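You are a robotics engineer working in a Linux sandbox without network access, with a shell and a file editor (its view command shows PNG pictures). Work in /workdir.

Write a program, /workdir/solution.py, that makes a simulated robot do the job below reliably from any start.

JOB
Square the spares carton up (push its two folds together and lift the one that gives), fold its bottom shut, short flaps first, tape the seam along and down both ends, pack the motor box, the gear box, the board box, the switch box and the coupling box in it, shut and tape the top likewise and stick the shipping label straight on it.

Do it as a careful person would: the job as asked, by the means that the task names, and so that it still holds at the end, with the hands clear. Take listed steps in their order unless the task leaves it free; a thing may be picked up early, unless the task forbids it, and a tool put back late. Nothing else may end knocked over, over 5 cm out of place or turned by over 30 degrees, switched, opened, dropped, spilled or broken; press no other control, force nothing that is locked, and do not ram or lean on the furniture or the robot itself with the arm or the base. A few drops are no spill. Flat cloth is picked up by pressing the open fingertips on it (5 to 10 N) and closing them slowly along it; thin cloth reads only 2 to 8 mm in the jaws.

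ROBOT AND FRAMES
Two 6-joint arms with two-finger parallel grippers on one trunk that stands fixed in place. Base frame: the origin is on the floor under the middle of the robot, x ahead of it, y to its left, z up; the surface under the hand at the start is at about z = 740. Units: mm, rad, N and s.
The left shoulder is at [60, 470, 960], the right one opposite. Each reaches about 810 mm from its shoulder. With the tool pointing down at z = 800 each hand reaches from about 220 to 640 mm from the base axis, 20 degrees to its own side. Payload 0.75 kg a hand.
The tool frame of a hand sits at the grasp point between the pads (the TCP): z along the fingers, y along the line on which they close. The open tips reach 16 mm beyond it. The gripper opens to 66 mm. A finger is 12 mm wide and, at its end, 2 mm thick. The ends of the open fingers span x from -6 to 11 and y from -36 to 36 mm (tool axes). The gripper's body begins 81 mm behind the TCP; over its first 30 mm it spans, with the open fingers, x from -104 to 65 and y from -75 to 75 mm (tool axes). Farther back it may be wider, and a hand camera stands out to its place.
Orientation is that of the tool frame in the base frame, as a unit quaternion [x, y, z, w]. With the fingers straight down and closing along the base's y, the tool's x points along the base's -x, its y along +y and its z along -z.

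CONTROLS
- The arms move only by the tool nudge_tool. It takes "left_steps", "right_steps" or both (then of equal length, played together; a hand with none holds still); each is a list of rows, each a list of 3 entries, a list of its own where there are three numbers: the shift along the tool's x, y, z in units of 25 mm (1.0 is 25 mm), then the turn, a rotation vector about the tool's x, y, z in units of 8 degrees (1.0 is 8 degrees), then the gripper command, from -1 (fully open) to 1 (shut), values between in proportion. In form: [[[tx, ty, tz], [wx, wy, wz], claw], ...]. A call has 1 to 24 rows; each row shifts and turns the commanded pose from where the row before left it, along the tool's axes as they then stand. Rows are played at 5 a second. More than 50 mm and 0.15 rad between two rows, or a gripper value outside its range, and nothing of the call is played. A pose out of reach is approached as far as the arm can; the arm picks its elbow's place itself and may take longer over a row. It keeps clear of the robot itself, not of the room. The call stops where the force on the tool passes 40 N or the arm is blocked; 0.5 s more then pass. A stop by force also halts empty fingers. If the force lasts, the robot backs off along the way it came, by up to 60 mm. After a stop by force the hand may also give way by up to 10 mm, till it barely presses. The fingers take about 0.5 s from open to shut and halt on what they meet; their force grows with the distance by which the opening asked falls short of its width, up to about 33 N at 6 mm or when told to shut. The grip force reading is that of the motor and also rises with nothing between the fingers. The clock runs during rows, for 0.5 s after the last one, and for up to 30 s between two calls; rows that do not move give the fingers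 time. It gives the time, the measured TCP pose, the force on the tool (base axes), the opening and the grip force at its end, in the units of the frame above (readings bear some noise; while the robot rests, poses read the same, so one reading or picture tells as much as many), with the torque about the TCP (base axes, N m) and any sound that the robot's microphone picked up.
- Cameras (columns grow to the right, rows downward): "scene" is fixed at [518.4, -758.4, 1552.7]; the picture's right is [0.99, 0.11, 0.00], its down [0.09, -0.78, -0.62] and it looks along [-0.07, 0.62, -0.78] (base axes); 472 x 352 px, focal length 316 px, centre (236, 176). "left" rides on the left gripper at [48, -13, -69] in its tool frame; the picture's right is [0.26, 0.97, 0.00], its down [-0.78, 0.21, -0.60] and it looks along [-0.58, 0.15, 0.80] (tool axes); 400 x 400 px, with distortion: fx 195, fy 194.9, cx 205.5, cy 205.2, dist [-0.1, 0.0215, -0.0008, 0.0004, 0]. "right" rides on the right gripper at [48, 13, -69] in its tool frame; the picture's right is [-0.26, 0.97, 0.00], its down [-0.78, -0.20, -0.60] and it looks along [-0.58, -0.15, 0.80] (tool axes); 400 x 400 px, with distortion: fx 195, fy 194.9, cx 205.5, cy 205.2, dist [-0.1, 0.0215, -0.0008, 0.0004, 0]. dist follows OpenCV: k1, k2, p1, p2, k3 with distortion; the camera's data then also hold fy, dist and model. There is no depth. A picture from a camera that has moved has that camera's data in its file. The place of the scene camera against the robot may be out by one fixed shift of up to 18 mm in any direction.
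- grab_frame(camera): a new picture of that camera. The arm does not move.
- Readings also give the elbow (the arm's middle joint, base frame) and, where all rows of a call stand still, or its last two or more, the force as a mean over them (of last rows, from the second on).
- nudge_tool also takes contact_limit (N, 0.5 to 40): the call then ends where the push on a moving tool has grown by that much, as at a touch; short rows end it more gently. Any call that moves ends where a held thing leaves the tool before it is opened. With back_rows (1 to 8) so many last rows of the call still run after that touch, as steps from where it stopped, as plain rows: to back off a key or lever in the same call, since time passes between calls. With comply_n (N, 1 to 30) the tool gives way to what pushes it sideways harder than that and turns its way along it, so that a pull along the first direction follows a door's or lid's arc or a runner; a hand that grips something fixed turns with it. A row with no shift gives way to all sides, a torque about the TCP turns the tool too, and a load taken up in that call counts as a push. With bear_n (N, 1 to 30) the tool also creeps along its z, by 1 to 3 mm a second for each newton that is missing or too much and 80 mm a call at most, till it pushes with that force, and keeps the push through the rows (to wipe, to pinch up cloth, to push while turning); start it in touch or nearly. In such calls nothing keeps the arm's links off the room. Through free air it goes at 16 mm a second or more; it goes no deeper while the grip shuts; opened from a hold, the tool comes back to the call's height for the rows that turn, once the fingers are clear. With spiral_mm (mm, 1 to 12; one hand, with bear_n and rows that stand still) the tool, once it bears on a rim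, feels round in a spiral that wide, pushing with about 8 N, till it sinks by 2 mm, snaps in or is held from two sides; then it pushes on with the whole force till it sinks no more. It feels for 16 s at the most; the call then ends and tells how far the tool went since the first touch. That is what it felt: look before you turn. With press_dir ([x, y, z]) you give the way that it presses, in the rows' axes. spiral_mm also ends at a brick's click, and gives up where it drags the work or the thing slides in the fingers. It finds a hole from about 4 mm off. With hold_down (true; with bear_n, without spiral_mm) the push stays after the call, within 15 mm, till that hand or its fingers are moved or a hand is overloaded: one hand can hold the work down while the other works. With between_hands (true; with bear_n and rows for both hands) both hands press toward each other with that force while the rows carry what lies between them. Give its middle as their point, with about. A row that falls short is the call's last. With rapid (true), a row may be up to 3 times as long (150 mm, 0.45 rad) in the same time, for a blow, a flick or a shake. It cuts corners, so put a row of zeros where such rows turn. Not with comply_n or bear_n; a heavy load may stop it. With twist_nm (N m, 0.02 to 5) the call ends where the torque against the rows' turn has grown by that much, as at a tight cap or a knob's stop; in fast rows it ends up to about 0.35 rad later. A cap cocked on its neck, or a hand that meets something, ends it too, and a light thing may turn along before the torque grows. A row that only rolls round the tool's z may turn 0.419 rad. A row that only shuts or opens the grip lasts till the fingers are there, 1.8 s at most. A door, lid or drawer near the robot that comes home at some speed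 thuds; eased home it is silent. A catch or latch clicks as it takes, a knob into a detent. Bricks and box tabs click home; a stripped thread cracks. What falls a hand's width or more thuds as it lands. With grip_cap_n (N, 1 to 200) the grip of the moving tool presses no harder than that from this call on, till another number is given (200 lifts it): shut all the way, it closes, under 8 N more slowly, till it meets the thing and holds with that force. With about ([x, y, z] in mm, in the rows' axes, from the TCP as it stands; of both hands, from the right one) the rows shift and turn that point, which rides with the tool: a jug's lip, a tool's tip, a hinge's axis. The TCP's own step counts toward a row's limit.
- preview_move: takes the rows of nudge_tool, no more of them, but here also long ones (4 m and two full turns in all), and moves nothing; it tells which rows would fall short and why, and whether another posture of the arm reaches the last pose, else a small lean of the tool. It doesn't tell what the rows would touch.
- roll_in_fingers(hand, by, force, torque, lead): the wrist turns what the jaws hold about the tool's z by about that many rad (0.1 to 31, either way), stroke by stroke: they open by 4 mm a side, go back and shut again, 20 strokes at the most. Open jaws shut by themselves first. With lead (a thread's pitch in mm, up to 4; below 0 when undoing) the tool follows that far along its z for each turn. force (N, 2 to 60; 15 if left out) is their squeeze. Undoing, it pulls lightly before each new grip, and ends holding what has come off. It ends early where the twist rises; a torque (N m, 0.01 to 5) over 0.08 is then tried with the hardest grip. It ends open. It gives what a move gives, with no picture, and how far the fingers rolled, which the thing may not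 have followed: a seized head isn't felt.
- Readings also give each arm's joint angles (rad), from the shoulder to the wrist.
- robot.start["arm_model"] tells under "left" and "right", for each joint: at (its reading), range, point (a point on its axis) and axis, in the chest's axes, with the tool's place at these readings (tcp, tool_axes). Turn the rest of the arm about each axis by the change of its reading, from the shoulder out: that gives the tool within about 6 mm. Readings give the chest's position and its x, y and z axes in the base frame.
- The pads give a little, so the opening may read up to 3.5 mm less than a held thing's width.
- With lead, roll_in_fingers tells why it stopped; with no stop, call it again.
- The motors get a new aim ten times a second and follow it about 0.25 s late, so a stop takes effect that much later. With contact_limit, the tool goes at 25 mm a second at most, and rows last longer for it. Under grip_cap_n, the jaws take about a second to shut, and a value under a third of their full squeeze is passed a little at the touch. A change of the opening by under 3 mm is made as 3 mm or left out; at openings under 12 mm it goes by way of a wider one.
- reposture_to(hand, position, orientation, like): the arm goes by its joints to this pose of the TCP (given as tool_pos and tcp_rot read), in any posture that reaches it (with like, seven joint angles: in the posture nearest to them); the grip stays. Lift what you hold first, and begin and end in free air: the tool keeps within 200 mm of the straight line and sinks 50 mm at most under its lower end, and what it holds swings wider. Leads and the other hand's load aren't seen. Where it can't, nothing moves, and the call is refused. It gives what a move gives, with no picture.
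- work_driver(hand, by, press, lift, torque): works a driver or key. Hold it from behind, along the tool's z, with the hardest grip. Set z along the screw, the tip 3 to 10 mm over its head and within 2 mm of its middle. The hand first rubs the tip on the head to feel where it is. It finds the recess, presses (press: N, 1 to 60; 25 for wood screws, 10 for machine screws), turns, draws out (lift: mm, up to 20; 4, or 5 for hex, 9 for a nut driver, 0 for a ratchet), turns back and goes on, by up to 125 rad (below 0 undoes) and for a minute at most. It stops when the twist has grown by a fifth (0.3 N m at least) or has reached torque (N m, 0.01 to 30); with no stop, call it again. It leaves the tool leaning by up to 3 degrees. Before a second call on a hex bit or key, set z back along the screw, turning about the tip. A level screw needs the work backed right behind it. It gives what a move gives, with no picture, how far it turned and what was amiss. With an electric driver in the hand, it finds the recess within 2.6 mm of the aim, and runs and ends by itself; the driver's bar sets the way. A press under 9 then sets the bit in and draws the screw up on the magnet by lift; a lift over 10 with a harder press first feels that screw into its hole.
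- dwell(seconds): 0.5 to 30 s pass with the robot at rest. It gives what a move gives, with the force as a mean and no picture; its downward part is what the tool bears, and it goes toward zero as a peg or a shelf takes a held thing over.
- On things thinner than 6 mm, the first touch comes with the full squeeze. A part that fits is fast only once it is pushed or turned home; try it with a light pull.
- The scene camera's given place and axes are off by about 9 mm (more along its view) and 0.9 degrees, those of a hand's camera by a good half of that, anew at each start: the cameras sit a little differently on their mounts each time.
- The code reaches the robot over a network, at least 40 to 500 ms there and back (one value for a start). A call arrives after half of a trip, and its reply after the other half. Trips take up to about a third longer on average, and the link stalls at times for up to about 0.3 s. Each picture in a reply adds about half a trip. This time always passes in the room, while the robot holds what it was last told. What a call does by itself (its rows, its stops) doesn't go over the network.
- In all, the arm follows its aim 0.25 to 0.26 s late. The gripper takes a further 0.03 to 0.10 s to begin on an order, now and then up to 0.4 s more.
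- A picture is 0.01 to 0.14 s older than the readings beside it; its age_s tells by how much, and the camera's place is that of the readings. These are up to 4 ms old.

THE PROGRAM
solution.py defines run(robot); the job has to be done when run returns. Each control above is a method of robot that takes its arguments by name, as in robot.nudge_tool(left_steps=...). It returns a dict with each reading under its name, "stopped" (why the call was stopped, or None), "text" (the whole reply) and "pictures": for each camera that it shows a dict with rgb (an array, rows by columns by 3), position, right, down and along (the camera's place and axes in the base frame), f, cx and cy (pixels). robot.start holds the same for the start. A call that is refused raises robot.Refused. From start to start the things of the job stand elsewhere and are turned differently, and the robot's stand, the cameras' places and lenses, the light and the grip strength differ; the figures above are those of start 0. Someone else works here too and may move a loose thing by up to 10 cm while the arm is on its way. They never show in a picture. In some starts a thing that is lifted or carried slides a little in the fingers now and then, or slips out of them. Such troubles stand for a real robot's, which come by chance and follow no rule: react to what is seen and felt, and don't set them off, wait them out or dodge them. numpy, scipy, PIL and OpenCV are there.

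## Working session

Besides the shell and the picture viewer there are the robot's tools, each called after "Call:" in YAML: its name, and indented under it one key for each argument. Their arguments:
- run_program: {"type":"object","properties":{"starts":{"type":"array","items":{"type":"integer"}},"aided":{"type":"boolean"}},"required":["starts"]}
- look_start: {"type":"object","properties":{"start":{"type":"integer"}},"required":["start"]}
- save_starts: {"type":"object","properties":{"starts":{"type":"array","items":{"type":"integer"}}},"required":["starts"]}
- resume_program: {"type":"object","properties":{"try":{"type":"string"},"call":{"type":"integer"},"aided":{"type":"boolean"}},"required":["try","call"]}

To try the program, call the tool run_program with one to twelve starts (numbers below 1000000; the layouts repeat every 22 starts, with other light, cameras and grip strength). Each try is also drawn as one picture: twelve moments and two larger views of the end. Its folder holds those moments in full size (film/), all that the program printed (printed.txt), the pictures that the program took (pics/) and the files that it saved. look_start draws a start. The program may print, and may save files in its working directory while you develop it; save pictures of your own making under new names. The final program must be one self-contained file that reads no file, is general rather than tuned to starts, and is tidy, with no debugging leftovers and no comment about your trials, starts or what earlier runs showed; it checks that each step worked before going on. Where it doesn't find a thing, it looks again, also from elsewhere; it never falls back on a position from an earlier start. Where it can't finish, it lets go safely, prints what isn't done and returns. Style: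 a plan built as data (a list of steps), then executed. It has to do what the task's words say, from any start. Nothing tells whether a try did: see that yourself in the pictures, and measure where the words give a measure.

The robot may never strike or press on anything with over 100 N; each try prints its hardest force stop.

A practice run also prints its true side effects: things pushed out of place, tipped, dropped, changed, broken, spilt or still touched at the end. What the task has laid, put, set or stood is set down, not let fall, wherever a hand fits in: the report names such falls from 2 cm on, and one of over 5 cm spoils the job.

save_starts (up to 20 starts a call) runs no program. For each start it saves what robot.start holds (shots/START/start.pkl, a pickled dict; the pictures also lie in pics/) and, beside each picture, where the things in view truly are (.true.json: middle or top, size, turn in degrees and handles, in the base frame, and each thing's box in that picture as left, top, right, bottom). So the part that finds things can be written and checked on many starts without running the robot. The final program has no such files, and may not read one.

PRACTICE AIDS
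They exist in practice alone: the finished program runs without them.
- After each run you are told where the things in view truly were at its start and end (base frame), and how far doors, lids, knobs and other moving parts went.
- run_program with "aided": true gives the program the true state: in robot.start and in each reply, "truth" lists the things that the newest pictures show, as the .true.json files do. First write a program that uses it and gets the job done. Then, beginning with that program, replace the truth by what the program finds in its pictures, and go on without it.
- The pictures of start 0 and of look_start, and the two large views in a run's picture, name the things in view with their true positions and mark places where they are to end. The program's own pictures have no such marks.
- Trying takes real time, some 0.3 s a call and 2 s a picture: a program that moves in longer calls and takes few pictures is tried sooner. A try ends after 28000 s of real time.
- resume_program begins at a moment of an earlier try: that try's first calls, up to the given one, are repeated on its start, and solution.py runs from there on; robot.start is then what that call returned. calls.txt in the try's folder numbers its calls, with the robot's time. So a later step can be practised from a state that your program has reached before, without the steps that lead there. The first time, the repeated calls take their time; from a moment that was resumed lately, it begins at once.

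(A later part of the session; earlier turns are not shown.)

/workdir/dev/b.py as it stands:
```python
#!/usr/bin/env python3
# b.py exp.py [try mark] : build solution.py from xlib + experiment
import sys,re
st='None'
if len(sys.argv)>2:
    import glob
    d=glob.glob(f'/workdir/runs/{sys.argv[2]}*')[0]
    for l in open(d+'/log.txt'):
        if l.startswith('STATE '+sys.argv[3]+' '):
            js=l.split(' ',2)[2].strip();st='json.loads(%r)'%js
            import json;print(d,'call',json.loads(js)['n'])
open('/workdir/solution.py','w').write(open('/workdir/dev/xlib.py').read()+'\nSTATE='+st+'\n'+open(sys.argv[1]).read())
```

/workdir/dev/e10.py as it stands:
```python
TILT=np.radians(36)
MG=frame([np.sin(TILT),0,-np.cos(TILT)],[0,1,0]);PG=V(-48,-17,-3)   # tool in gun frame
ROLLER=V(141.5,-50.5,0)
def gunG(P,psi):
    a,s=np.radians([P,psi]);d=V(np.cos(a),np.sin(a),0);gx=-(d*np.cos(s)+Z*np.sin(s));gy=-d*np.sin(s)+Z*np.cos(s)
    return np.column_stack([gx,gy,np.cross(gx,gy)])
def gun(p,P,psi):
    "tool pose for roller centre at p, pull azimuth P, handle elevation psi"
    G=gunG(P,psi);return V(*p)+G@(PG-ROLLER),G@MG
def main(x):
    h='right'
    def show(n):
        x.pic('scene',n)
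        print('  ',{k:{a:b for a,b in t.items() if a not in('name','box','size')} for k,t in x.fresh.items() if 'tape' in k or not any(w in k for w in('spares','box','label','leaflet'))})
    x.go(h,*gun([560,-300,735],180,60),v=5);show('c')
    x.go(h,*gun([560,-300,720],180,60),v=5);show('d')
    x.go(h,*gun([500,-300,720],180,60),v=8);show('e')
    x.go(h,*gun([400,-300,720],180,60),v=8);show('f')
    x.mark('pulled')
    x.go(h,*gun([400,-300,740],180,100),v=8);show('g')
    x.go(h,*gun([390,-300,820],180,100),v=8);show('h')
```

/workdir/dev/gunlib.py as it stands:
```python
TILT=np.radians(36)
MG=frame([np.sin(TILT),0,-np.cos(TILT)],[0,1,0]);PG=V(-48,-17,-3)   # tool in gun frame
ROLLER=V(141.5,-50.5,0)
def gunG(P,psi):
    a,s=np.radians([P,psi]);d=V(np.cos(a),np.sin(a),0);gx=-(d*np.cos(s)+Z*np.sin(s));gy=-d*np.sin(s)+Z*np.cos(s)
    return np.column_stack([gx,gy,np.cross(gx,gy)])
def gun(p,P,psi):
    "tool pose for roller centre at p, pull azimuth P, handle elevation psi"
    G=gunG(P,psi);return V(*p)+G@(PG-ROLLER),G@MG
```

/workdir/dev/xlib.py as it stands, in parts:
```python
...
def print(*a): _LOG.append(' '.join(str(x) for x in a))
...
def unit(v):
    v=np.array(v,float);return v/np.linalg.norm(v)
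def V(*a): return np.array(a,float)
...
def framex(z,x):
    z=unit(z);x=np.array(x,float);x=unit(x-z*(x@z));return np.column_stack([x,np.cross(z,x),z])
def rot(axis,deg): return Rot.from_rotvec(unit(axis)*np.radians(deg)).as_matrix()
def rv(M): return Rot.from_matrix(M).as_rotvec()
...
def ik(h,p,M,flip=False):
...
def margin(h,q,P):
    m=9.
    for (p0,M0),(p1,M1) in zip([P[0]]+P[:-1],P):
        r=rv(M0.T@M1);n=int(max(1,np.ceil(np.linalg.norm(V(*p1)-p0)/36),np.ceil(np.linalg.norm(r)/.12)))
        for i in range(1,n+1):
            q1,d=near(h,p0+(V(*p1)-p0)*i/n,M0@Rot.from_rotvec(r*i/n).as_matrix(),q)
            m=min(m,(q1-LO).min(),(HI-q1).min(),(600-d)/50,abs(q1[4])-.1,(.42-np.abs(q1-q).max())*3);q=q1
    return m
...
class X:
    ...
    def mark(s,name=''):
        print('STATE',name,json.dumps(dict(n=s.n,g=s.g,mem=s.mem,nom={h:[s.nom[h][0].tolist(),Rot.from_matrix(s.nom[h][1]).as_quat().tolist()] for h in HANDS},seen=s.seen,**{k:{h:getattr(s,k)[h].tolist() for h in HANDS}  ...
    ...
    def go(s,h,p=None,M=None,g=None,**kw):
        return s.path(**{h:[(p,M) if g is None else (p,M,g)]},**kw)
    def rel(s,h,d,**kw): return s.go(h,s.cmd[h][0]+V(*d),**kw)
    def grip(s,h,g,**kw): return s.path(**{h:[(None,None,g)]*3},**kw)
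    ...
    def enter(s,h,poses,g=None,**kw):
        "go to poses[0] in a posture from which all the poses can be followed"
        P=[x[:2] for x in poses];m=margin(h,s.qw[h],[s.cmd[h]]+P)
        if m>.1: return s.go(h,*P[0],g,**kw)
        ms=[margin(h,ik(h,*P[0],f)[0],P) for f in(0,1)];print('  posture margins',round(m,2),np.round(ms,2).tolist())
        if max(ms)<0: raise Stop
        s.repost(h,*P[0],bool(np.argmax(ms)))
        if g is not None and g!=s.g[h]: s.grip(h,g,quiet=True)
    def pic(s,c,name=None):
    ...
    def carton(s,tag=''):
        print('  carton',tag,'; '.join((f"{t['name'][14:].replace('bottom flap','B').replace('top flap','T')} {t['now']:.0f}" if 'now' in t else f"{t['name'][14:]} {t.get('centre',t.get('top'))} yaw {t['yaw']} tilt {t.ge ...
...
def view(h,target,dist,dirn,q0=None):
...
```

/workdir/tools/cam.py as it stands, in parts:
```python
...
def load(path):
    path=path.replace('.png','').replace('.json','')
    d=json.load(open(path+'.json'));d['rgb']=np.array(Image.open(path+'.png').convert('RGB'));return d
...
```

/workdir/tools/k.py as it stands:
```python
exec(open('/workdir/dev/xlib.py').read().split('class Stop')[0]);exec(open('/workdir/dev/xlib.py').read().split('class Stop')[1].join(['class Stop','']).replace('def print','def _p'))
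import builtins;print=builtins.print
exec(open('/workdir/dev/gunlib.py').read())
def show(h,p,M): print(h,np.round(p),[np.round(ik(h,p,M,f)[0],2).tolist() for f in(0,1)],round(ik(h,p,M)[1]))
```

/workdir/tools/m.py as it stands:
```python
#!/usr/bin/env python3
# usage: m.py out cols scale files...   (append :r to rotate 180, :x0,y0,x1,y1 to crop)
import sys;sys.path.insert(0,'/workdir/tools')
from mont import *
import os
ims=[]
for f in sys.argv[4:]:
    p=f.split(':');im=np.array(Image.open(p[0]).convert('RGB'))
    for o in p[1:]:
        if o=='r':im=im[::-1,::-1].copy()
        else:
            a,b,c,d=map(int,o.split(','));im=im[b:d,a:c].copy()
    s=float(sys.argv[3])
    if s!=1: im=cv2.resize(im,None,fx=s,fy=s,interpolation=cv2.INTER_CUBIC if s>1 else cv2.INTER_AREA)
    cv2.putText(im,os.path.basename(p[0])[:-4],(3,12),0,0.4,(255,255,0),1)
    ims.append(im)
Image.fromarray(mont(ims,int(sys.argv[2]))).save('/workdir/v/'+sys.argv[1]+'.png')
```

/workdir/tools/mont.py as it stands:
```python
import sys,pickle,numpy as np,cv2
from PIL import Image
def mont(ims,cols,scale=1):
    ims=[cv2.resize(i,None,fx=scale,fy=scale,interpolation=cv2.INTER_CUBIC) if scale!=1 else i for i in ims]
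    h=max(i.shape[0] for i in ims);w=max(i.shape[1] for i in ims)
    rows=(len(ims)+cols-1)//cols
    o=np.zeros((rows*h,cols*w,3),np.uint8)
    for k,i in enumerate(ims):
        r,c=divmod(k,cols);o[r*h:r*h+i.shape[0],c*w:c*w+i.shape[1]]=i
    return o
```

```bash
cd /workdir; dev/p 032 400;  r=runs/032_start1; python3 tools/m.py a 3 2.5 $r/{c,d,e,f,g,h}.png:150,160,340,340
```

```text
/workdir/runs/032_start1
#27 r at [ 501.5 -296.4  937.2] e [ 7.2  0.6 21.3] r [ 1.2 -2.9 -1. ] F [-1.4 -0.2 11.3] g 21.9 
   {'red tape gun': {'centre': [542.0, -298.0, 911.0], 'yaw': 2.0, 'tilt': 91, 'foot_top_z': [748.0, 1075.0], 'handles': [[477.0, -299.0, 981.0]]}}
#29 r at [ 503.5 -295.9  927. ] e [ 9.2  1.1 26.1] r [ 1.4 -4.  -0.9] F [ 1.3 -0.3 13.3] g 23.1 
   {'red tape gun': {'centre': [545.0, -298.0, 906.0], 'yaw': -1.0, 'tilt': 89, 'foot_top_z': [747.0, 1066.0], 'handles': [[473.0, -297.0, 969.0]]}}
#31 r at [ 444.9 -298.6  923. ] e [10.7 -1.6 22.2] r [ 0.5 -4.2 -0.9] F [ 7.4 -0.6  3.6] g 23.8 
   {'red tape gun': {'centre': [487.0, -301.0, 905.0], 'yaw': -1.0, 'tilt': 89, 'foot_top_z': [748.0, 1061.0], 'handles': [[412.0, -300.0, 963.0]]}}
#33 r at [ 345.9 -297.7  918.1] e [11.6 -0.7 17.2] r [ 0.4 -4.3 -0.7] F [ 5.4 -0.8  5.9] g 24.6 
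   {'red tape gun': {'centre': [389.0, -302.0, 902.0], 'yaw': -2.0, 'tilt': 88, 'foot_top_z': [747.0, 1057.0], 'handles': [[311.0, -300.0, 958.0]]}}
#35 r at [ 469.2 -295.6  927.3] e [3.3 1.4 6.5] r [ 0.3 -1.4 -0.4] F [-9.8  0.  -2.8] g 21.8 
   {'red tape gun': {'centre': [487.0, -311.0, 896.0], 'yaw': -109.0, 'tilt': 65, 'foot_top_z': [737.0, 1055.0], 'handles': [[484.0, -270.0, 982.0]]}}
#37 r at [ 458.5 -296.2 1007.1] e [2.6 0.8 6.3] r [ 0.2 -1.2 -0.2] F [  1.6   1.4 -10. ] g 21.8 
   {'red tape gun': {'centre': [476.0, -312.0, 975.0], 'yaw': -109.0, 'tilt': 64, 'foot_top_z': [815.0, 1134.0], 'handles': [[473.0, -271.0, 1060.0]]}}
```

View /workdir/v/a.png

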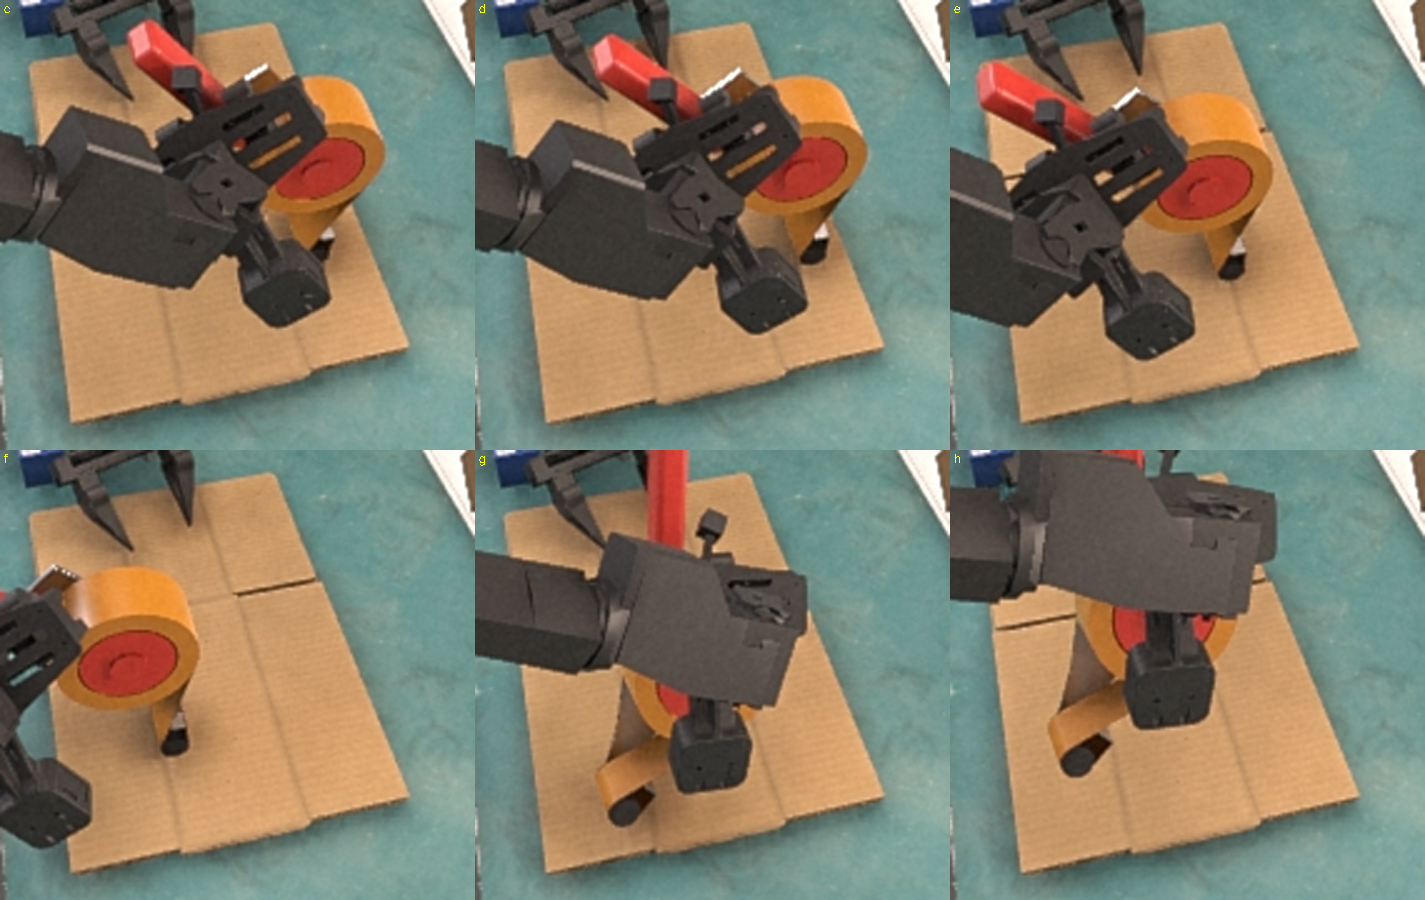

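```bash
cd /workdir; cat dev/gunlib.py > dev/e10.py; cat >> dev/e10.py <<'E'
def main(x):
    h='right'
    def show(n):
        x.pic('scene',n)
        print('  ',{k:{a:b for a,b in t.items() if a not in('name','box','size')} for k,t in x.fresh.items() if 'tape' in k or not any(w in k for w in('spares','box','label','leaflet'))})
    x.go('left',*view('left',V(470,-90,760),300,[-.2,1,.6]))
    x.go(h,*gun([525,-90,800],180,75),v=25);show('c');x.pic('left','lc')
    x.go(h,*gun([525,-90,738],180,75),v=5);show('d');x.pic('left','ld')
    x.go(h,*gun([460,-90,738],180,75),v=8);show('e');x.pic('left','le')
    x.go(h,*gun([400,-90,738],180,75),v=8);show('f');x.pic('left','lf')
    x.mark('pulled')
    x.go(h,*gun([390,-90,820],180,75),v=8);show('h');x.pic('left','lh')
E
python3 dev/b.py dev/e10.py 028 up
```

```text
/workdir/runs/028_start1 call 12
```

Call:
resume_program:
  try: "028_start1"
  call: 12
  aided: true

```text
start 1: the program ran to its end; ended at 35 s after 16 calls; force stops 0; side effects: sc gun is still touched; picture: runs/033_start1/film.png
truly, at the start (base frame, mm): motor box middle [375.0, 85.0, 763.0], turned -87.0 degrees; spares carton inside top [445.0, -125.0, 828.0], turned -90.0 degrees; gear box middle [424.0, 287.0, 756.0], turned 179.0 degrees; board box middle [484.0, 161.0, 751.0], turned 162.0 degrees; switch box middle [553.0, 245.0, 753.0], turned -156.0 degrees; coupling box middle [508.0, 78.0, 755.0], turned 30.0 degrees; shipping label middle [645.0, 175.0, 815.0], turned -90.0 degrees; spares carton left bottom flap middle [400.0, -90.0, 749.0], turned to 0.0 degrees (shut 90.0, open 0.0); spares carton front bottom flap middle [396.0, -125.0, 742.0], turned to 0.0 degrees (shut 90.0, open 0.0); spares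 carton left wall middle [490.0, -90.0, 749.0], turned to 2.0 degrees (shut 90.0, open 0.0); spares carton back bottom flap middle [396.0, -295.0, 752.0], turned to 0.0 degrees (shut 90.0, open 0.0); spares carton right bottom flap middle [400.0, -330.0, 745.0], turned to -0.0 degrees (shut 90.0, open 0.0); spares carton back wall middle [490.0, -295.0, 752.0], turned to 178.0 degrees (shut 90.0, open 0.0); spares carton left top flap middle [580.0, -90.0, 749.0], turned to 0.0 degrees (shut 90.0, open 0.0); spares carton front top flap middle [584.0, -125.0, 742.0], turned to 0.0 degrees (shut 90.0, open 0.0); spares carton right wall middle [490.0, -330.0, 745.0], turned to 2.0 degrees (shut 90.0, open 0.0)
truly, at the end (base frame, mm): spares carton middle [490.0, -125.0, 742.0], turned -90.0 degrees; motor box middle [375.0, 85.0, 763.0], turned -87.0 degrees; spares carton inside top [445.0, -125.0, 828.0], turned -90.0 degrees; gear box middle [424.0, 287.0, 756.0], turned 179.0 degrees; board box middle [484.0, 161.0, 751.0], turned 162.0 degrees; switch box middle [553.0, 245.0, 753.0], turned -156.0 degrees; coupling box middle [508.0, 78.0, 755.0], turned 30.0 degrees; shipping label middle [645.0, 175.0, 815.0], turned -90.0 degrees; red tape gun middle [403.0, -92.0, 980.0], turned 5.0 degrees; spares carton left bottom flap middle [400.0, -90.0, 748.0], turned to 0.3 degrees (shut 90.0, open 0.0); spares carton left wall middle [490.0, -90.0, 749.0], turned to 2.0 degrees (shut 90.0, open 0.0); spares carton front bottom flap middle [396.0, -125.0, 742.0], turned to 0.0 degrees (shut 90.0, open 0.0); spares carton left top flap middle [580.0, -90.0, 749.0], turned to 0.0 degrees (shut 90.0, open 0.0); label feeder middle [671.0, 175.0, 777.0], turned -90.0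 degrees; spares carton front top flap middle [584.0, -125.0, 742.0], turned to 0.0 degrees (shut 90.0, open 0.0); spares carton back bottom flap middle [396.0, -295.0, 752.0], turned to 0.0 degrees (shut 90.0, open 0.0)
truly, parts that move: spares carton left bottom flap turns from 90 (shut) to 0 (open) degrees: 0 at the start, 0 to 0.3 on the way, 0.3 at the end; spares carton front bottom flap turns from 90 (shut) to 0 (open) degrees: 0 at the start, 0 to 0 on the way, 0 at the end; spares carton left wall turns from 90 (shut) to 0 (open) degrees: 2 at the start, 2 to 2 on the way, 2 at the end; spares carton back bottom flap turns from 90 (shut) to 0 (open) degrees: 0 at the start, 0 to 0 on the way, 0 at the end; spares carton right bottom flap turns from 90 (shut) to 0 (open) degrees: -0 at the start, -0 to -0 on the way, -0 at the end; spares carton back wall turns from 90 (shut) to 0 (open) degrees: 178 at the start, 178 to 178 on the way, 178 at the end; spares carton left top flap turns from 90 (shut) to 0 (open) degrees: 0 at the start, 0 to 0 on the way, 0 at the end; spares carton front top flap turns from 90 (shut) to 0 (open) degrees: 0 at the start, 0 to 0 on the way, 0 at the end
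```

```bash
cd /workdir; dev/p 033 400;  r=runs/033_start1; python3 tools/m.py a 3 1.3 $r/l{c,d,e,f,h}.png:r $r/h.png
```

```text
/workdir/runs/033_start1
#13 l at [444.6  92.1 869.8] e [-0.6  0.6 -5.3] r [ 0.8  0.4 -0.2] F [-1.6 -0.4  3.4] g 66.0 
#14 r at [503.9 -84.7 996.4] e [-4.4  2.3  4.7] r [ 0.5 -0.3  0.1] F [-11.   -6.2  -5.4] g 21.8 
   {'red tape gun': {'centre': [535.0, -87.0, 961.0], 'yaw': 7.0, 'tilt': 91, 'foot_top_z': [796.0, 1125.0], 'handles': [[495.0, -90.0, 1047.0]]}}
#17 r at [508.4 -81.9 947.8] e [ 0.1  5.1 18.1] r [ 1.7 -1.1 -0.4] F [-1.1 -1.1  7.2] g 21.8 
   {'red tape gun': {'centre': [539.0, -84.0, 912.0], 'yaw': 9.0, 'tilt': 92, 'foot_top_z': [747.0, 1078.0], 'handles': [[498.0, -88.0, 998.0]]}}
#20 r at [446.9 -86.5 947.9] e [ 3.6  0.5 18.2] r [ 1.7 -1.9 -0.7] F [ 8.9  5.2 -1. ] g 21.8 
   {'red tape gun': {'centre': [477.0, -89.0, 913.0], 'yaw': 9.0, 'tilt': 92, 'foot_top_z': [747.0, 1079.0], 'handles': [[435.0, -93.0, 998.0]]}}
#23 r at [385.5 -86.5 947. ] e [ 2.2  0.5 17.3] r [ 1.3 -1.8 -0.4] F [ 7.4  4.5 -1.7] g 21.8 
   {'red tape gun': {'centre': [416.0, -90.0, 913.0], 'yaw': 8.0, 'tilt': 92, 'foot_top_z': [747.0, 1078.0], 'handles': [[374.0, -93.0, 998.0]]}}
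#26 r at [ 373.5  -88.3 1016. ] e [ 0.2 -1.3  4.3] r [ 0.5 -0.3 -0.3] F [  1.6   0.5 -11.1] g 21.8 
   {'red tape gun': {'centre': [403.0, -92.0, 980.0], 'yaw': 5.0, 'tilt': 91, 'foot_top_z': [815.0, 1145.0], 'handles': [[364.0, -95.0, 1066.0]]}}
```

View /workdir/v/a.png

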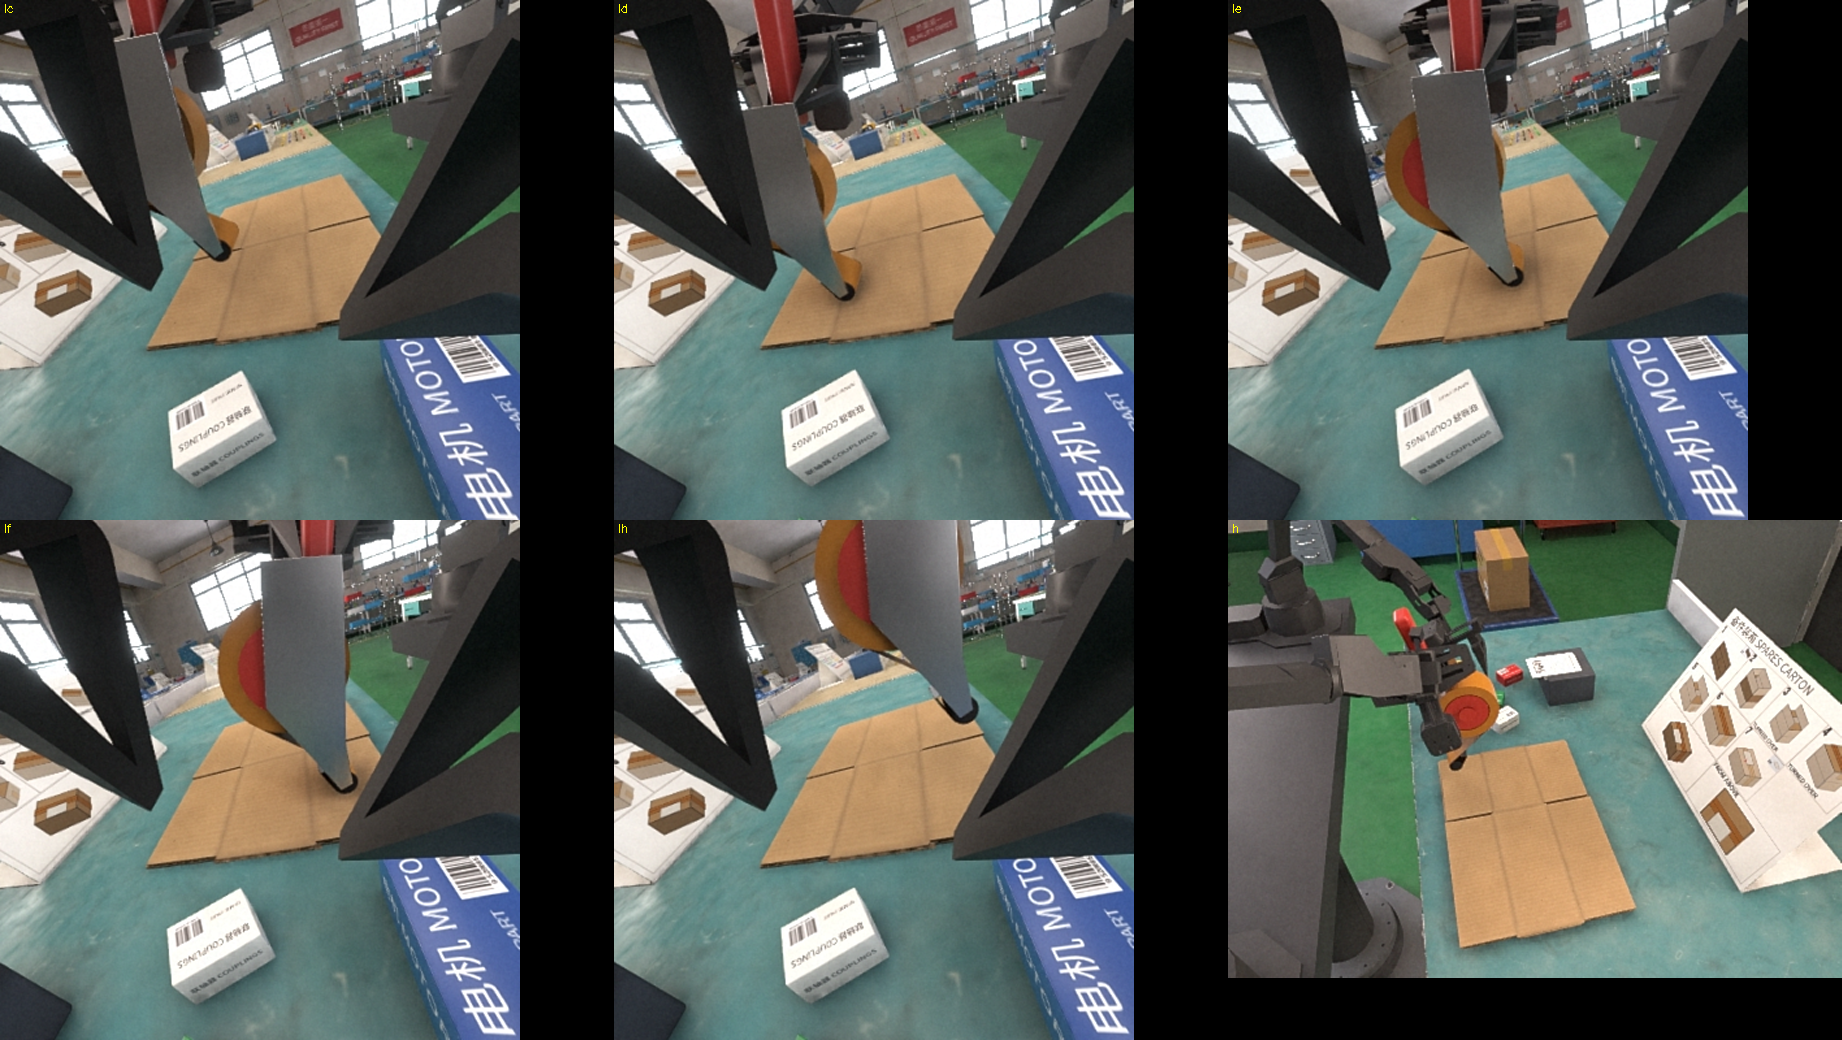

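```bash
cd /workdir
python3 - <<'E'
import json
d=json.load(open('runs/023_start1/s90.json'))
for t in d['truth']:
    if 'spares' in t['name']: print({k:v for k,v in t.items() if k not in('box','moves','shut_open')})
print(d['est'])
E
dev/p 023
```

```text
{'name': 'spares carton inside', 'top': [455.0, -129.0, 834.0], 'size': [228.0, 158.0], 'yaw': -91.0}
{'name': 'spares carton left wall', 'centre': [500.0, 0.0, 840.0], 'axis': [-1.0, 0.01, 0.0], 'pivot': [500.0, 3.0, 925.0], 'now': 95.3}
{'name': 'spares carton right wall', 'centre': [498.0, -243.0, 829.0], 'axis': [-1.0, 0.01, 0.0], 'pivot': [498.0, -245.0, 744.0], 'now': 95.3}
{'name': 'spares carton left bottom flap', 'centre': [410.0, 1.0, 839.0], 'handles': [[376.0, 3.0, 866.0]], 'axis': [0.0, 0.05, 1.0], 'pivot': [454.0, 1.0, 839.0], 'now': 0.0}
{'name': 'spares carton left top flap', 'centre': [590.0, 0.0, 840.0], 'handles': [[625.0, -1.0, 840.0]], 'axis': [0.0, -0.05, -1.0], 'pivot': [547.0, 0.0, 840.0], 'now': 0.0}
{'name': 'spares carton back wall', 'centre': [499.0, -117.0, 921.0], 'axis': [-1.0, 0.01, 0.0], 'pivot': [498.0, -237.0, 913.0], 'now': 84.7}
{'name': 'spares carton right bottom flap', 'centre': [408.0, -242.0, 828.0], 'handles': [[373.0, -243.0, 801.0]], 'axis': [0.0, -0.05, -1.0], 'pivot': [451.0, -243.0, 828.0], 'now': -0.0}
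{'name': 'spares carton right top flap', 'centre': [588.0, -244.0, 829.0], 'handles': [[623.0, -244.0, 829.0]], 'axis': [0.0, 0.05, 1.0], 'pivot': [545.0, -243.0, 829.0], 'now': -0.0}
{'name': 'spares carton back bottom flap', 'centre': [405.0, -116.0, 920.0], 'handles': [[370.0, -155.0, 919.0]], 'axis': [-0.01, -1.0, -0.05], 'pivot': [448.0, -117.0, 921.0], 'now': 0.0}
{'name': 'spares carton back top flap', 'centre': [593.0, -118.0, 921.0], 'handles': [[627.0, -118.0, 921.0]], 'axis': [0.01, 1.0, 0.05], 'pivot': [550.0, -118.0, 921.0], 'now': 0.0}
{'left': [[499.8157116661069, 14.403074356953738, 755.0298741504386], [[-0.9999389685210083, -0.0007892622237193839, 0.011019813895161419], [-0.008952734334491426, 0.642341679471604, -0.7663661105252079], [-0.006473621944306191, -0.7664179955342525, -0.6423095424638969]]], 'right': [[490.5317713137531, -245.09075884283612, 924.206904757261], [[-0.999956226737637, 0.006110675742544347, 0.007085495790494562], [0.005593049928895022, 0.9974674148646843, -0.07090468303051016], [-0.007500826695806526, -0.07086194976948988, -0.9974579297763618]]]}
/workdir/runs/023_start1
#18 l at [497.8  15.1 754.7] e [8.4 5.9 5.4] r [ 0.  -0.   0.3] F [-16.4  16.4  16.2] g 0.0 
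#18 r at [ 491.2 -358.1  886. ] e [  6.2 -12.    4.8] r [-0.5 -0.4 -0.9] F [ 1.  -5.2 -2. ] g 0.0 
  carton 50 back wall 126; left wall 54; right wall 54
#20 r at [ 490.5 -245.1  924.2] e [ 5.5 -3.2  3.2] r [-0.1 -0.4 -0.3] F [-8.1 -8.5  1.7] g 0.0 
  carton 90 back wall 85; left wall 95; right wall 95
#22 r at [ 485.3 -283.   919.8] e [ 0.3 -1.2 -1.1] r [0.  0.3 0.2] F [11.   5.4 -1.1] g 0.0 
  carton rel back wall 97; left wall 83; right wall 83
#24 r at [ 491.5 -223.3  917.9] e [  6.5 -10.9  -0.5] r [-0.4  0.4 -0.7] F [-11.2 -11.5  -1.7] g 0.0 
  carton 100 back wall 72; left wall 108; right wall 108
#26 r at [ 485.1 -272.9  919.5] e [ 0.1 -0.5  1.1] r [0.1 0.3 0. ] F [9.3 5.7 1. ] g 0.0 
  carton rel back wall 92; left wall 88; right wall 88
  carton rel back wall 93; left wall 87; right wall 87
```

```bash
cd /workdir; cat > dev/e11.py <<'E'
def main(x):
    h='left'
    # left lets go of the fold and comes to the back bottom flap
    x.rel(h,[0,35,25],v=10);x.rel(h,[0,0,60]);x.pic('scene','a');x.carton('free')
    t=x.seen['spares carton back bottom flap'];print(t)
    o=V(*t['pivot']);u=unit(V(*t['axis']));v=V(1,0,0);v=unit(v-u*(u@v));w=np.cross(u,v)
    K=np.column_stack([u,v,w]);a=np.radians(25)
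    Mk=framex([np.sin(a),np.cos(a),0],[-1,0,0]);pk=V(-50,-70,0)
    def pose(o,K): return o+K@pk,K@Mk
    p,M=pose(o,K)
    c=V(475,-115,740);P=np.radians(160);d=V(np.cos(P),np.sin(P),0);l=V(np.sin(P),-np.cos(P),0)
    K1=np.column_stack([-d,-Z,l]);print(np.linalg.det(K),np.linalg.det(K1));o1=c+l*83+Z*188
    Kh=rot([0,1,0],45)@K;Kv=rot([0,1,0],90)@K
    st=[(p-M[:,2]*70,M),(p,M),pose(o+Z*30,K),pose(o+V(50,0,85),Kh),pose(V(540,-100,965),Kv),pose(o1+Z*35,K1),pose(o1,K1)]
    for s in st: print(s[0],[np.round(ik(h,*s,f)[0],2).tolist() for f in(0,1)],round(ik(h,*s)[1]))
    x.go(h,V(330,60,930),g=-1)
    x.enter(h,st,g=-1);x.pic(h,'l0');x.go(h,p,M,v=15);x.pic(h,'l1');x.grip(h,1);x.mark('pinched')
    x.rel('right',[0,-40,60]);x.go('right',V(380,-380,1000))
    for i,s in enumerate(st[2:]):
        x.go(h,*s,v=20,w=.08);x.pic('scene',f's{i}');x.carton(i)
    x.mem.update(o=o1.tolist(),K=K1.tolist(),c=c.tolist())
    x.mark('stood')
    for t in x.fresh.values():
        if 'spares' in t['name']: print({k:v for k,v in t.items() if k not in('box','moves','shut_open','handles')})
E
python3 dev/b.py dev/e11.py 023 90
```

```text
/workdir/runs/023_start1 call 21
```

Call:
resume_program:
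  try: "023_start1"
  call: 21
  aided: true

```text
start 1: the program ran to its end; ended at 31 s after 4 calls; force stops 0; side effects: sc carton right is still touched; picture: runs/034_start1/film.png
truly, at the start (base frame, mm): motor box middle [375.0, 85.0, 763.0], turned -87.0 degrees; spares carton inside top [445.0, -125.0, 828.0], turned -90.0 degrees; gear box middle [424.0, 287.0, 756.0], turned 179.0 degrees; board box middle [484.0, 161.0, 751.0], turned 162.0 degrees; switch box middle [553.0, 245.0, 753.0], turned -156.0 degrees; coupling box middle [508.0, 78.0, 755.0], turned 30.0 degrees; shipping label middle [645.0, 175.0, 815.0], turned -90.0 degrees; spares carton left bottom flap middle [400.0, -90.0, 749.0], turned to 0.0 degrees (shut 90.0, open 0.0); spares carton front bottom flap middle [396.0, -125.0, 742.0], turned to 0.0 degrees (shut 90.0, open 0.0); spares carton left wall middle [490.0, -90.0, 749.0], turned to 2.0 degrees (shut 90.0, open 0.0); spares carton back bottom flap middle [396.0, -295.0, 752.0], turned to 0.0 degrees (shut 90.0, open 0.0); spares carton right bottom flap middle [400.0, -330.0, 745.0], turned to -0.0 degrees (shut 90.0, open 0.0); spares carton back wall middle [490.0, -295.0, 752.0], turned to 178.0 degrees (shut 90.0, open 0.0); spares carton left top flap middle [580.0, -90.0, 749.0], turned to 0.0 degrees (shut 90.0, open 0.0); spares carton front top flap middle [584.0, -125.0, 742.0], turned to 0.0 degrees (shut 90.0, open 0.0); spares carton right wall middle [490.0, -330.0, 745.0], turned to 2.0 degrees (shut 90.0, open 0.0)
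truly, at the end (base frame, mm): spares carton middle [495.0, -123.0, 742.0], turned -89.0 degrees; coupling box middle [505.0, 82.0, 755.0], turned 24.0 degrees; shipping label middle [645.0, 175.0, 815.0], turned -90.0 degrees; spares carton right wall middle [497.0, -240.0, 829.0], turned to 93.4 degrees (shut 90.0, open 0.0); spares carton right bottom flap middle [407.0, -241.0, 828.0], turned to -0.0 degrees (shut 90.0, open 0.0); spares carton back wall middle [495.0, -113.0, 915.0], turned to 86.6 degrees (shut 90.0, open 0.0); spares carton right top flap middle [587.0, -238.0, 828.0], turned to -0.0 degrees (shut 90.0, open 0.0); spares carton left bottom flap middle [403.0, 2.0, 828.0], turned to 0.0 degrees (shut 90.0, open 0.0); spares carton back bottom flap middle [401.0, -115.0, 915.0], turned to 0.0 degrees (shut 90.0, open 0.0); spares carton back top flap middle [589.0, -111.0, 915.0], turned to 0.0 degrees (shut 90.0, open 0.0); spares carton left wall middle [493.0, 4.0, 828.0], turned to 93.4 degrees (shut 90.0, open 0.0); spares carton front bottom flap middle [401.0, -125.0, 742.0], turned to 0.3 degrees (shut 90.0, open 0.0); spares carton front top flap middle [589.0, -121.0, 742.0], turned to 0.0 degrees (shut 90.0, open 0.0); spares carton left top flap middle [583.0, 5.0, 828.0], turned to 0.0 degrees (shut 90.0, open 0.0); red tape gun middle [524.0, -546.0, 769.0], turned 10.0 degrees; label feeder middle [671.0, 175.0, 777.0], turned -90.0 degrees
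truly, parts that move: spares carton left bottom flap turns from 90 (shut) to 0 (open) degrees: 0 at the start, 0 to 0 on the way, 0 at the end; spares carton front bottom flap turns from 90 (shut) to 0 (open) degrees: 0 at the start, 0 to 0.3 on the way, 0.3 at the end; spares carton left wall turns from 90 (shut) to 0 (open) degrees: 2 at the start, 2 to 95.3 on the way, 93.4 at the end; spares carton back bottom flap turns from 90 (shut) to 0 (open) degrees: 0 at the start, 0 to 0 on the way, 0 at the end; spares carton right bottom flap turns from 90 (shut) to 0 (open) degrees: -0 at the start, -0 to -0 on the way, -0 at the end; spares carton back wall turns from 90 (shut) to 0 (open) degrees: 178 at the start, 84.7 to 178 on the way, 86.6 at the end; spares carton left top flap turns from 90 (shut) to 0 (open) degrees: 0 at the start, 0 to 0 on the way, 0 at the end; spares carton front top flap turns from 90 (shut) to 0 (open) degrees: 0 at the start, 0 to 0 on the way, 0 at the end
```

```bash
cd /workdir; dev/p 034 300
```

```text
/workdir/runs/034_start1
#22 l at [487.5  43.5 772.2] e [-1.9 -0.7 -2.1] r [ 0.1  0.2 -0.3] F [12.6 -8.  -6.7] g 0.0 
#23 l at [488.   44.2 833.6] e [-1.4 -0.1 -0.7] r [ 0.2  0.  -0.1] F [12.  -7.6 -5.8] g 0.0 
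  carton free  [495.0, -123.0, 742.0] yaw -89.0 tilt 0; back wall 87; left wall 93; right wall 93
{'name': 'spares carton back bottom flap', 'centre': [401.0, -115.0, 915.0], 'handles': [[367.0, -155.0, 915.0]], 'moves': 'turns', 'axis': [0.02, -1.0, 0.0], 'pivot': [444.0, -114.0, 915.0], 'now': 0.0, 'shut_open': [90.0, 0.0]}
1.0 1.0
[309.  -37.1 915. ] [[-1.42, 0.71, 1.74, 2.03, 1.22, -0.97], [-1.42, 0.71, 1.74, -1.11, -1.22, 2.17]] 434
[373.  -65.4 915. ] [[-1.29, 0.81, 1.54, 2.1, 1.09, -0.9], [-1.29, 0.81, 1.54, -1.04, -1.09, 2.24]] 475
[373.  -65.4 945. ] [[-1.29, 0.74, 1.55, 2.07, 1.07, -0.85], [-1.29, 0.74, 1.55, -1.07, -1.07, 2.3]] 473
[ 443.8  -65.4 1050.2] [[-1.06, 0.61, 0.93, 0.5, 0.86, 0.5], [-1.06, 0.61, 0.93, -2.64, -0.86, -2.64]] 565
[ 540.   -51.4 1036. ] [[-0.74, 1.0, 0.2, -0.3, 1.65, 0.76], [-0.74, 1.0, 0.2, 2.84, -1.65, -2.38]] 701
[ 456.4  -19.9 1033. ] [[-0.97, 0.95, 0.2, 0.25, 1.63, -0.56], [-0.97, 0.95, 0.2, -2.89, -1.63, 2.58]] 615
[456.4 -19.9 998. ] [[-0.97, 0.87, 0.45, 0.25, 1.45, -0.6], [-0.97, 0.87, 0.45, -2.89, -1.45, 2.54]] 601
#25 l at [331.3  60.3 928.5] e [ 1.3  0.3 -1.5] r [ 0.5  0.1 -0.4] F [ 8.3 -7.  -2.9] g 66.0 
  posture margins -2.02 [-2.02, -2.02]
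stopped
```

```bash
cd /workdir; cat > dev/e11.py <<'E'
def main(x):
    h='left'
    # left lets go of the fold and comes to the back bottom flap
    x.rel(h,[0,20,30],v=10);x.rel(h,[0,10,60]);x.pic('scene','a');x.carton('free')
    t=x.seen['spares carton back bottom flap'];print(t)
    o=V(*t['pivot']);u=unit(V(*t['axis']));v=V(1,0,0);v=unit(v-u*(u@v));w=np.cross(u,v)
    K=np.column_stack([u,v,w]);a=np.radians(45)
    Mk=framex([np.sin(a),np.cos(a),0],[-1,0,0]);pk=V(-72,-68,0)
    def pose(o,K): return o+K@pk,K@Mk
    p,M=pose(o,K)
    c=V(475,-110,740);P=np.radians(160);d=V(np.cos(P),np.sin(P),0);l=V(np.sin(P),-np.cos(P),0)
    K1=np.column_stack([-d,-Z,l]);o1=c+l*83+Z*188
    corners=np.array([[i*120,51+j*137,-85+k*87] for i in(-1,1) for j in(-1,1) for k in(-1,1)])
    st=[(p-M[:,2]*70,M),(p,M)];r=rv(K1@K.T);m0=o+K@V(0,51,-85);m1=o1+K1@V(0,51,-85)
    for f in np.linspace(0,1,9):
        Kf=Rot.from_rotvec(r*f).as_matrix()@K;of=m0+(m1-m0)*f-Kf@V(0,51,-85);of[2]=740+35-(corners@Kf.T)[:,2].min();st.append(pose(of,Kf))
    st.append(pose(o1,K1))
    for s in st: print(s[0],[np.round(ik(h,*s,f)[0],2).tolist() for f in(0,1)],round(ik(h,*s)[1]))
    x.go(h,V(330,60,930),g=-1)
    x.enter(h,st,g=-1);x.pic(h,'l0');x.go(h,p,M,v=15);x.pic(h,'l1');x.grip(h,1);x.mark('pinched')
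    x.rel('right',[0,-40,60]);x.go('right',V(380,-380,1000))
    for i,s in enumerate(st[2:]):
        x.go(h,*s,v=20,w=.08,quiet=True)
        if i%2==0 or i==9: x.pic('scene',f's{i}');x.carton(i)
    x.mem.update(o=o1.tolist(),K=K1.tolist(),c=c.tolist())
    x.mark('stood')
    for t in x.fresh.values():
        if 'spares' in t['name']: print({k:v for k,v in t.items() if k not in('box','moves','shut_open','handles')})
E
cat > /tmp/t.py <<'E'
exec(open('tools/k.py').read())
h='left'
o=V(444,-114,915);K=np.column_stack([[0,-1,0],[1,0,0],[0,0,1.]])
for a in (35,45):
  for sg in(-1,1):
    a_=np.radians(a);Mk=framex([np.sin(a_),np.cos(a_),0],[sg,0,0]);pk=V(-72,-68,0)
    def pose(o,K): return o+K@pk,K@Mk
    p,M=pose(o,K)
    c=V(475,-110,740);P=np.radians(160);d=V(np.cos(P),np.sin(P),0);l=V(np.sin(P),-np.cos(P),0)
    K1=np.column_stack([-d,-Z,l]);o1=c+l*83+Z*188
    corners=np.array([[i*120,51+j*137,-85+k*87] for i in(-1,1) for j in(-1,1) for k in(-1,1)])
    st=[(p-M[:,2]*70,M),(p,M)];r=rv(K1@K.T);m0=o+K@V(0,51,-85);m1=o1+K1@V(0,51,-85)
    for f in np.linspace(0,1,9):
        Kf=Rot.from_rotvec(r*f).as_matrix()@K;of=m0+(m1-m0)*f-Kf@V(0,51,-85);of[2]=740+35-(corners@Kf.T)[:,2].min();st.append(pose(of,Kf))
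    st.append(pose(o1,K1))
    if sg==-1:
      for s in st: print(s[0],np.round(ik(h,*s,0)[0],2).tolist(),round(ik(h,*s)[1]))
    print(a,sg,[margin(h,ik(h,*st[0],f)[0],st) for f in(0,1)])
E
python3 /tmp/t.py
```

```text
[318.7  -1.8 915. ] [-1.31, 0.6, 2.02, 2.37, 1.17, -1.21] 372
[376. -42. 915.] [-1.2, 0.7, 1.77, 2.43, 1.03, -1.15] 428
[376. -42. 947.] [-1.2, 0.62, 1.78, 2.4, 0.98, -1.1] 426
[380.4 -44.7 993.2] [-1.24, 0.53, 1.68, 2.08, 0.88, -0.98] 447
[ 386.9  -45.2 1032.1] [-1.25, 0.48, 1.54, 1.73, 0.84, -0.81] 474
[ 394.9  -43.4 1061.6] [-1.24, 0.47, 1.38, 1.41, 0.87, -0.66] 504
[ 403.8  -39.4 1079.8] [-1.22, 0.48, 1.21, 1.13, 0.96, -0.56] 531
[ 413.   -33.4 1085.9] [-1.18, 0.52, 1.05, 0.91, 1.06, -0.53] 552
[ 421.8  -25.8 1079.4] [-1.14, 0.55, 0.94, 0.73, 1.14, -0.57] 565
[ 429.6  -17.  1060.8] [-1.08, 0.57, 0.9, 0.56, 1.18, -0.65] 569
[ 435.7   -7.4 1031. ] [-1.02, 0.58, 0.94, 0.4, 1.16, -0.75] 565
[435.7  -7.4 996. ] [-1.02, 0.58, 1.05, 0.43, 1.05, -0.8] 551
35 -1 [np.float64(0.5198703495499691), np.float64(0.3137659577418792)]
35 1 [np.float64(0.44616335908489857), np.float64(0.3137659577418792)]
[326.5   7.5 915. ] [-1.2, 0.56, 2.12, 2.68, 1.15, -1.37] 348
[376. -42. 915.] [-1.13, 0.67, 1.84, 2.72, 0.98, -1.33] 412
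[376. -42. 947.] [-1.13, 0.59, 1.85, 2.7, 0.92, -1.29] 410
[380.4 -44.7 993.2] [-1.17, 0.49, 1.78, 2.4, 0.8, -1.23] 426
[ 386.9  -45.2 1032.1] [-1.2, 0.43, 1.67, 2.05, 0.72, -1.09] 449
[ 394.9  -43.4 1061.6] [-1.21, 0.41, 1.54, 1.69, 0.71, -0.92] 475
[ 403.8  -39.4 1079.8] [-1.2, 0.41, 1.4, 1.38, 0.76, -0.8] 499
[ 413.   -33.4 1085.9] [-1.18, 0.43, 1.28, 1.13, 0.84, -0.75] 519
[ 421.8  -25.8 1079.4] [-1.15, 0.45, 1.19, 0.93, 0.9, -0.77] 533
[ 429.6  -17.  1060.8] [-1.1, 0.47, 1.15, 0.76, 0.94, -0.84] 539
[ 435.7   -7.4 1031. ] [-1.06, 0.49, 1.16, 0.61, 0.94, -0.93] 537
[435.7  -7.4 996. ] [-1.06, 0.51, 1.25, 0.66, 0.85, -1.01] 524
45 -1 [np.float64(0.33042006110536404), np.float64(0.5190639958196637)]
45 1 [np.float64(0.33042006110536404), np.float64(0.5190639958196637)]
```

```bash
cd /workdir; python3 dev/b.py dev/e11.py 023 90
```

```text
/workdir/runs/023_start1 call 21
```

Call:
resume_program:
  try: "023_start1"
  call: 21
  aided: true

```text
start 1: the program ran to its end; ended at 53 s after 27 calls; force stops 0; side effects: sc carton back bottom is still touched; picture: runs/035_start1/film.png
truly, at the start (base frame, mm): motor box middle [375.0, 85.0, 763.0], turned -87.0 degrees; spares carton inside top [445.0, -125.0, 828.0], turned -90.0 degrees; gear box middle [424.0, 287.0, 756.0], turned 179.0 degrees; board box middle [484.0, 161.0, 751.0], turned 162.0 degrees; switch box middle [553.0, 245.0, 753.0], turned -156.0 degrees; coupling box middle [508.0, 78.0, 755.0], turned 30.0 degrees; shipping label middle [645.0, 175.0, 815.0], turned -90.0 degrees; spares carton left bottom flap middle [400.0, -90.0, 749.0], turned to 0.0 degrees (shut 90.0, open 0.0); spares carton front bottom flap middle [396.0, -125.0, 742.0], turned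 to 0.0 degrees (shut 90.0, open 0.0); spares carton left wall middle [490.0, -90.0, 749.0], turned to 2.0 degrees (shut 90.0, open 0.0); spares carton back bottom flap middle [396.0, -295.0, 752.0], turned to 0.0 degrees (shut 90.0, open 0.0); spares carton right bottom flap middle [400.0, -330.0, 745.0], turned to -0.0 degrees (shut 90.0, open 0.0); spares carton back wall middle [490.0, -295.0, 752.0], turned to 178.0 degrees (shut 90.0, open 0.0); spares carton left top flap middle [580.0, -90.0, 749.0], turned to 0.0 degrees (shut 90.0, open 0.0); spares carton front top flap middle [584.0, -125.0, 742.0], turned to 0.0 degrees (shut 90.0, open 0.0); spares carton right wall middle [490.0, -330.0, 745.0], turned to 2.0 degrees (shut 90.0, open 0.0)
truly, at the end (base frame, mm): spares carton middle [364.0, -126.0, 877.0], turned -20.0 degrees; spares carton back bottom flap middle [506.0, -30.0, 974.0], turned to -1.1 degrees (shut 90.0, open 0.0); spares carton left bottom flap middle [321.0, -36.0, 967.0], turned to 1.4 degrees (shut 90.0, open 0.0); spares carton back wall middle [507.0, -30.0, 880.0], turned to 126.4 degrees (shut 90.0, open 0.0); spares carton front bottom flap middle [362.0, -127.0, 971.0], turned to 0.3 degrees (shut 90.0, open 0.0); spares carton right bottom flap middle [548.0, -122.0, 970.0], turned to -0.0 degrees (shut 90.0, open 0.0); spares carton right wall middle [549.0, -121.0, 880.0], turned to 53.6 degrees (shut 90.0, open 0.0); spares carton front top flap middle [366.0, -123.0, 783.0], turned to 2.7 degrees (shut 90.0, open 0.0); spares carton right top flap middle [550.0, -121.0, 790.0], turned to -0.0 degrees (shut 90.0, open 0.0); red tape gun middle [524.0, -546.0, 769.0], turned 10.0 degrees; label feeder middle [671.0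, 175.0, 777.0], turned -90.0 degrees
truly, parts that move: spares carton left bottom flap turns from 90 (shut) to 0 (open) degrees: 0 at the start, 0 to 2.8 on the way, 1.4 at the end; spares carton front bottom flap turns from 90 (shut) to 0 (open) degrees: 0 at the start, 0 to 0.3 on the way, 0.3 at the end; spares carton left wall turns from 90 (shut) to 0 (open) degrees: 2 at the start, 2 to 95.3 on the way, 57.6 at the end; spares carton back bottom flap turns from 90 (shut) to 0 (open) degrees: 0 at the start, -13.3 to 0.5 on the way, -1.1 at the end; spares carton right bottom flap turns from 90 (shut) to 0 (open) degrees: -0 at the start, -0 to -0 on the way, -0 at the end; spares carton back wall turns from 90 (shut) to 0 (open) degrees: 178 at the start, 84.7 to 178 on the way, 126.4 at the end; spares carton left top flap turns from 90 (shut) to 0 (open) degrees: 0 at the start, 0 to 1.2 on the way, 1.2 at the end; spares carton front top flap turns from 90 (shut) to 0 (open) degrees: 0 at the start, 0 to 2.7 on the way, 2.7 at the end
```

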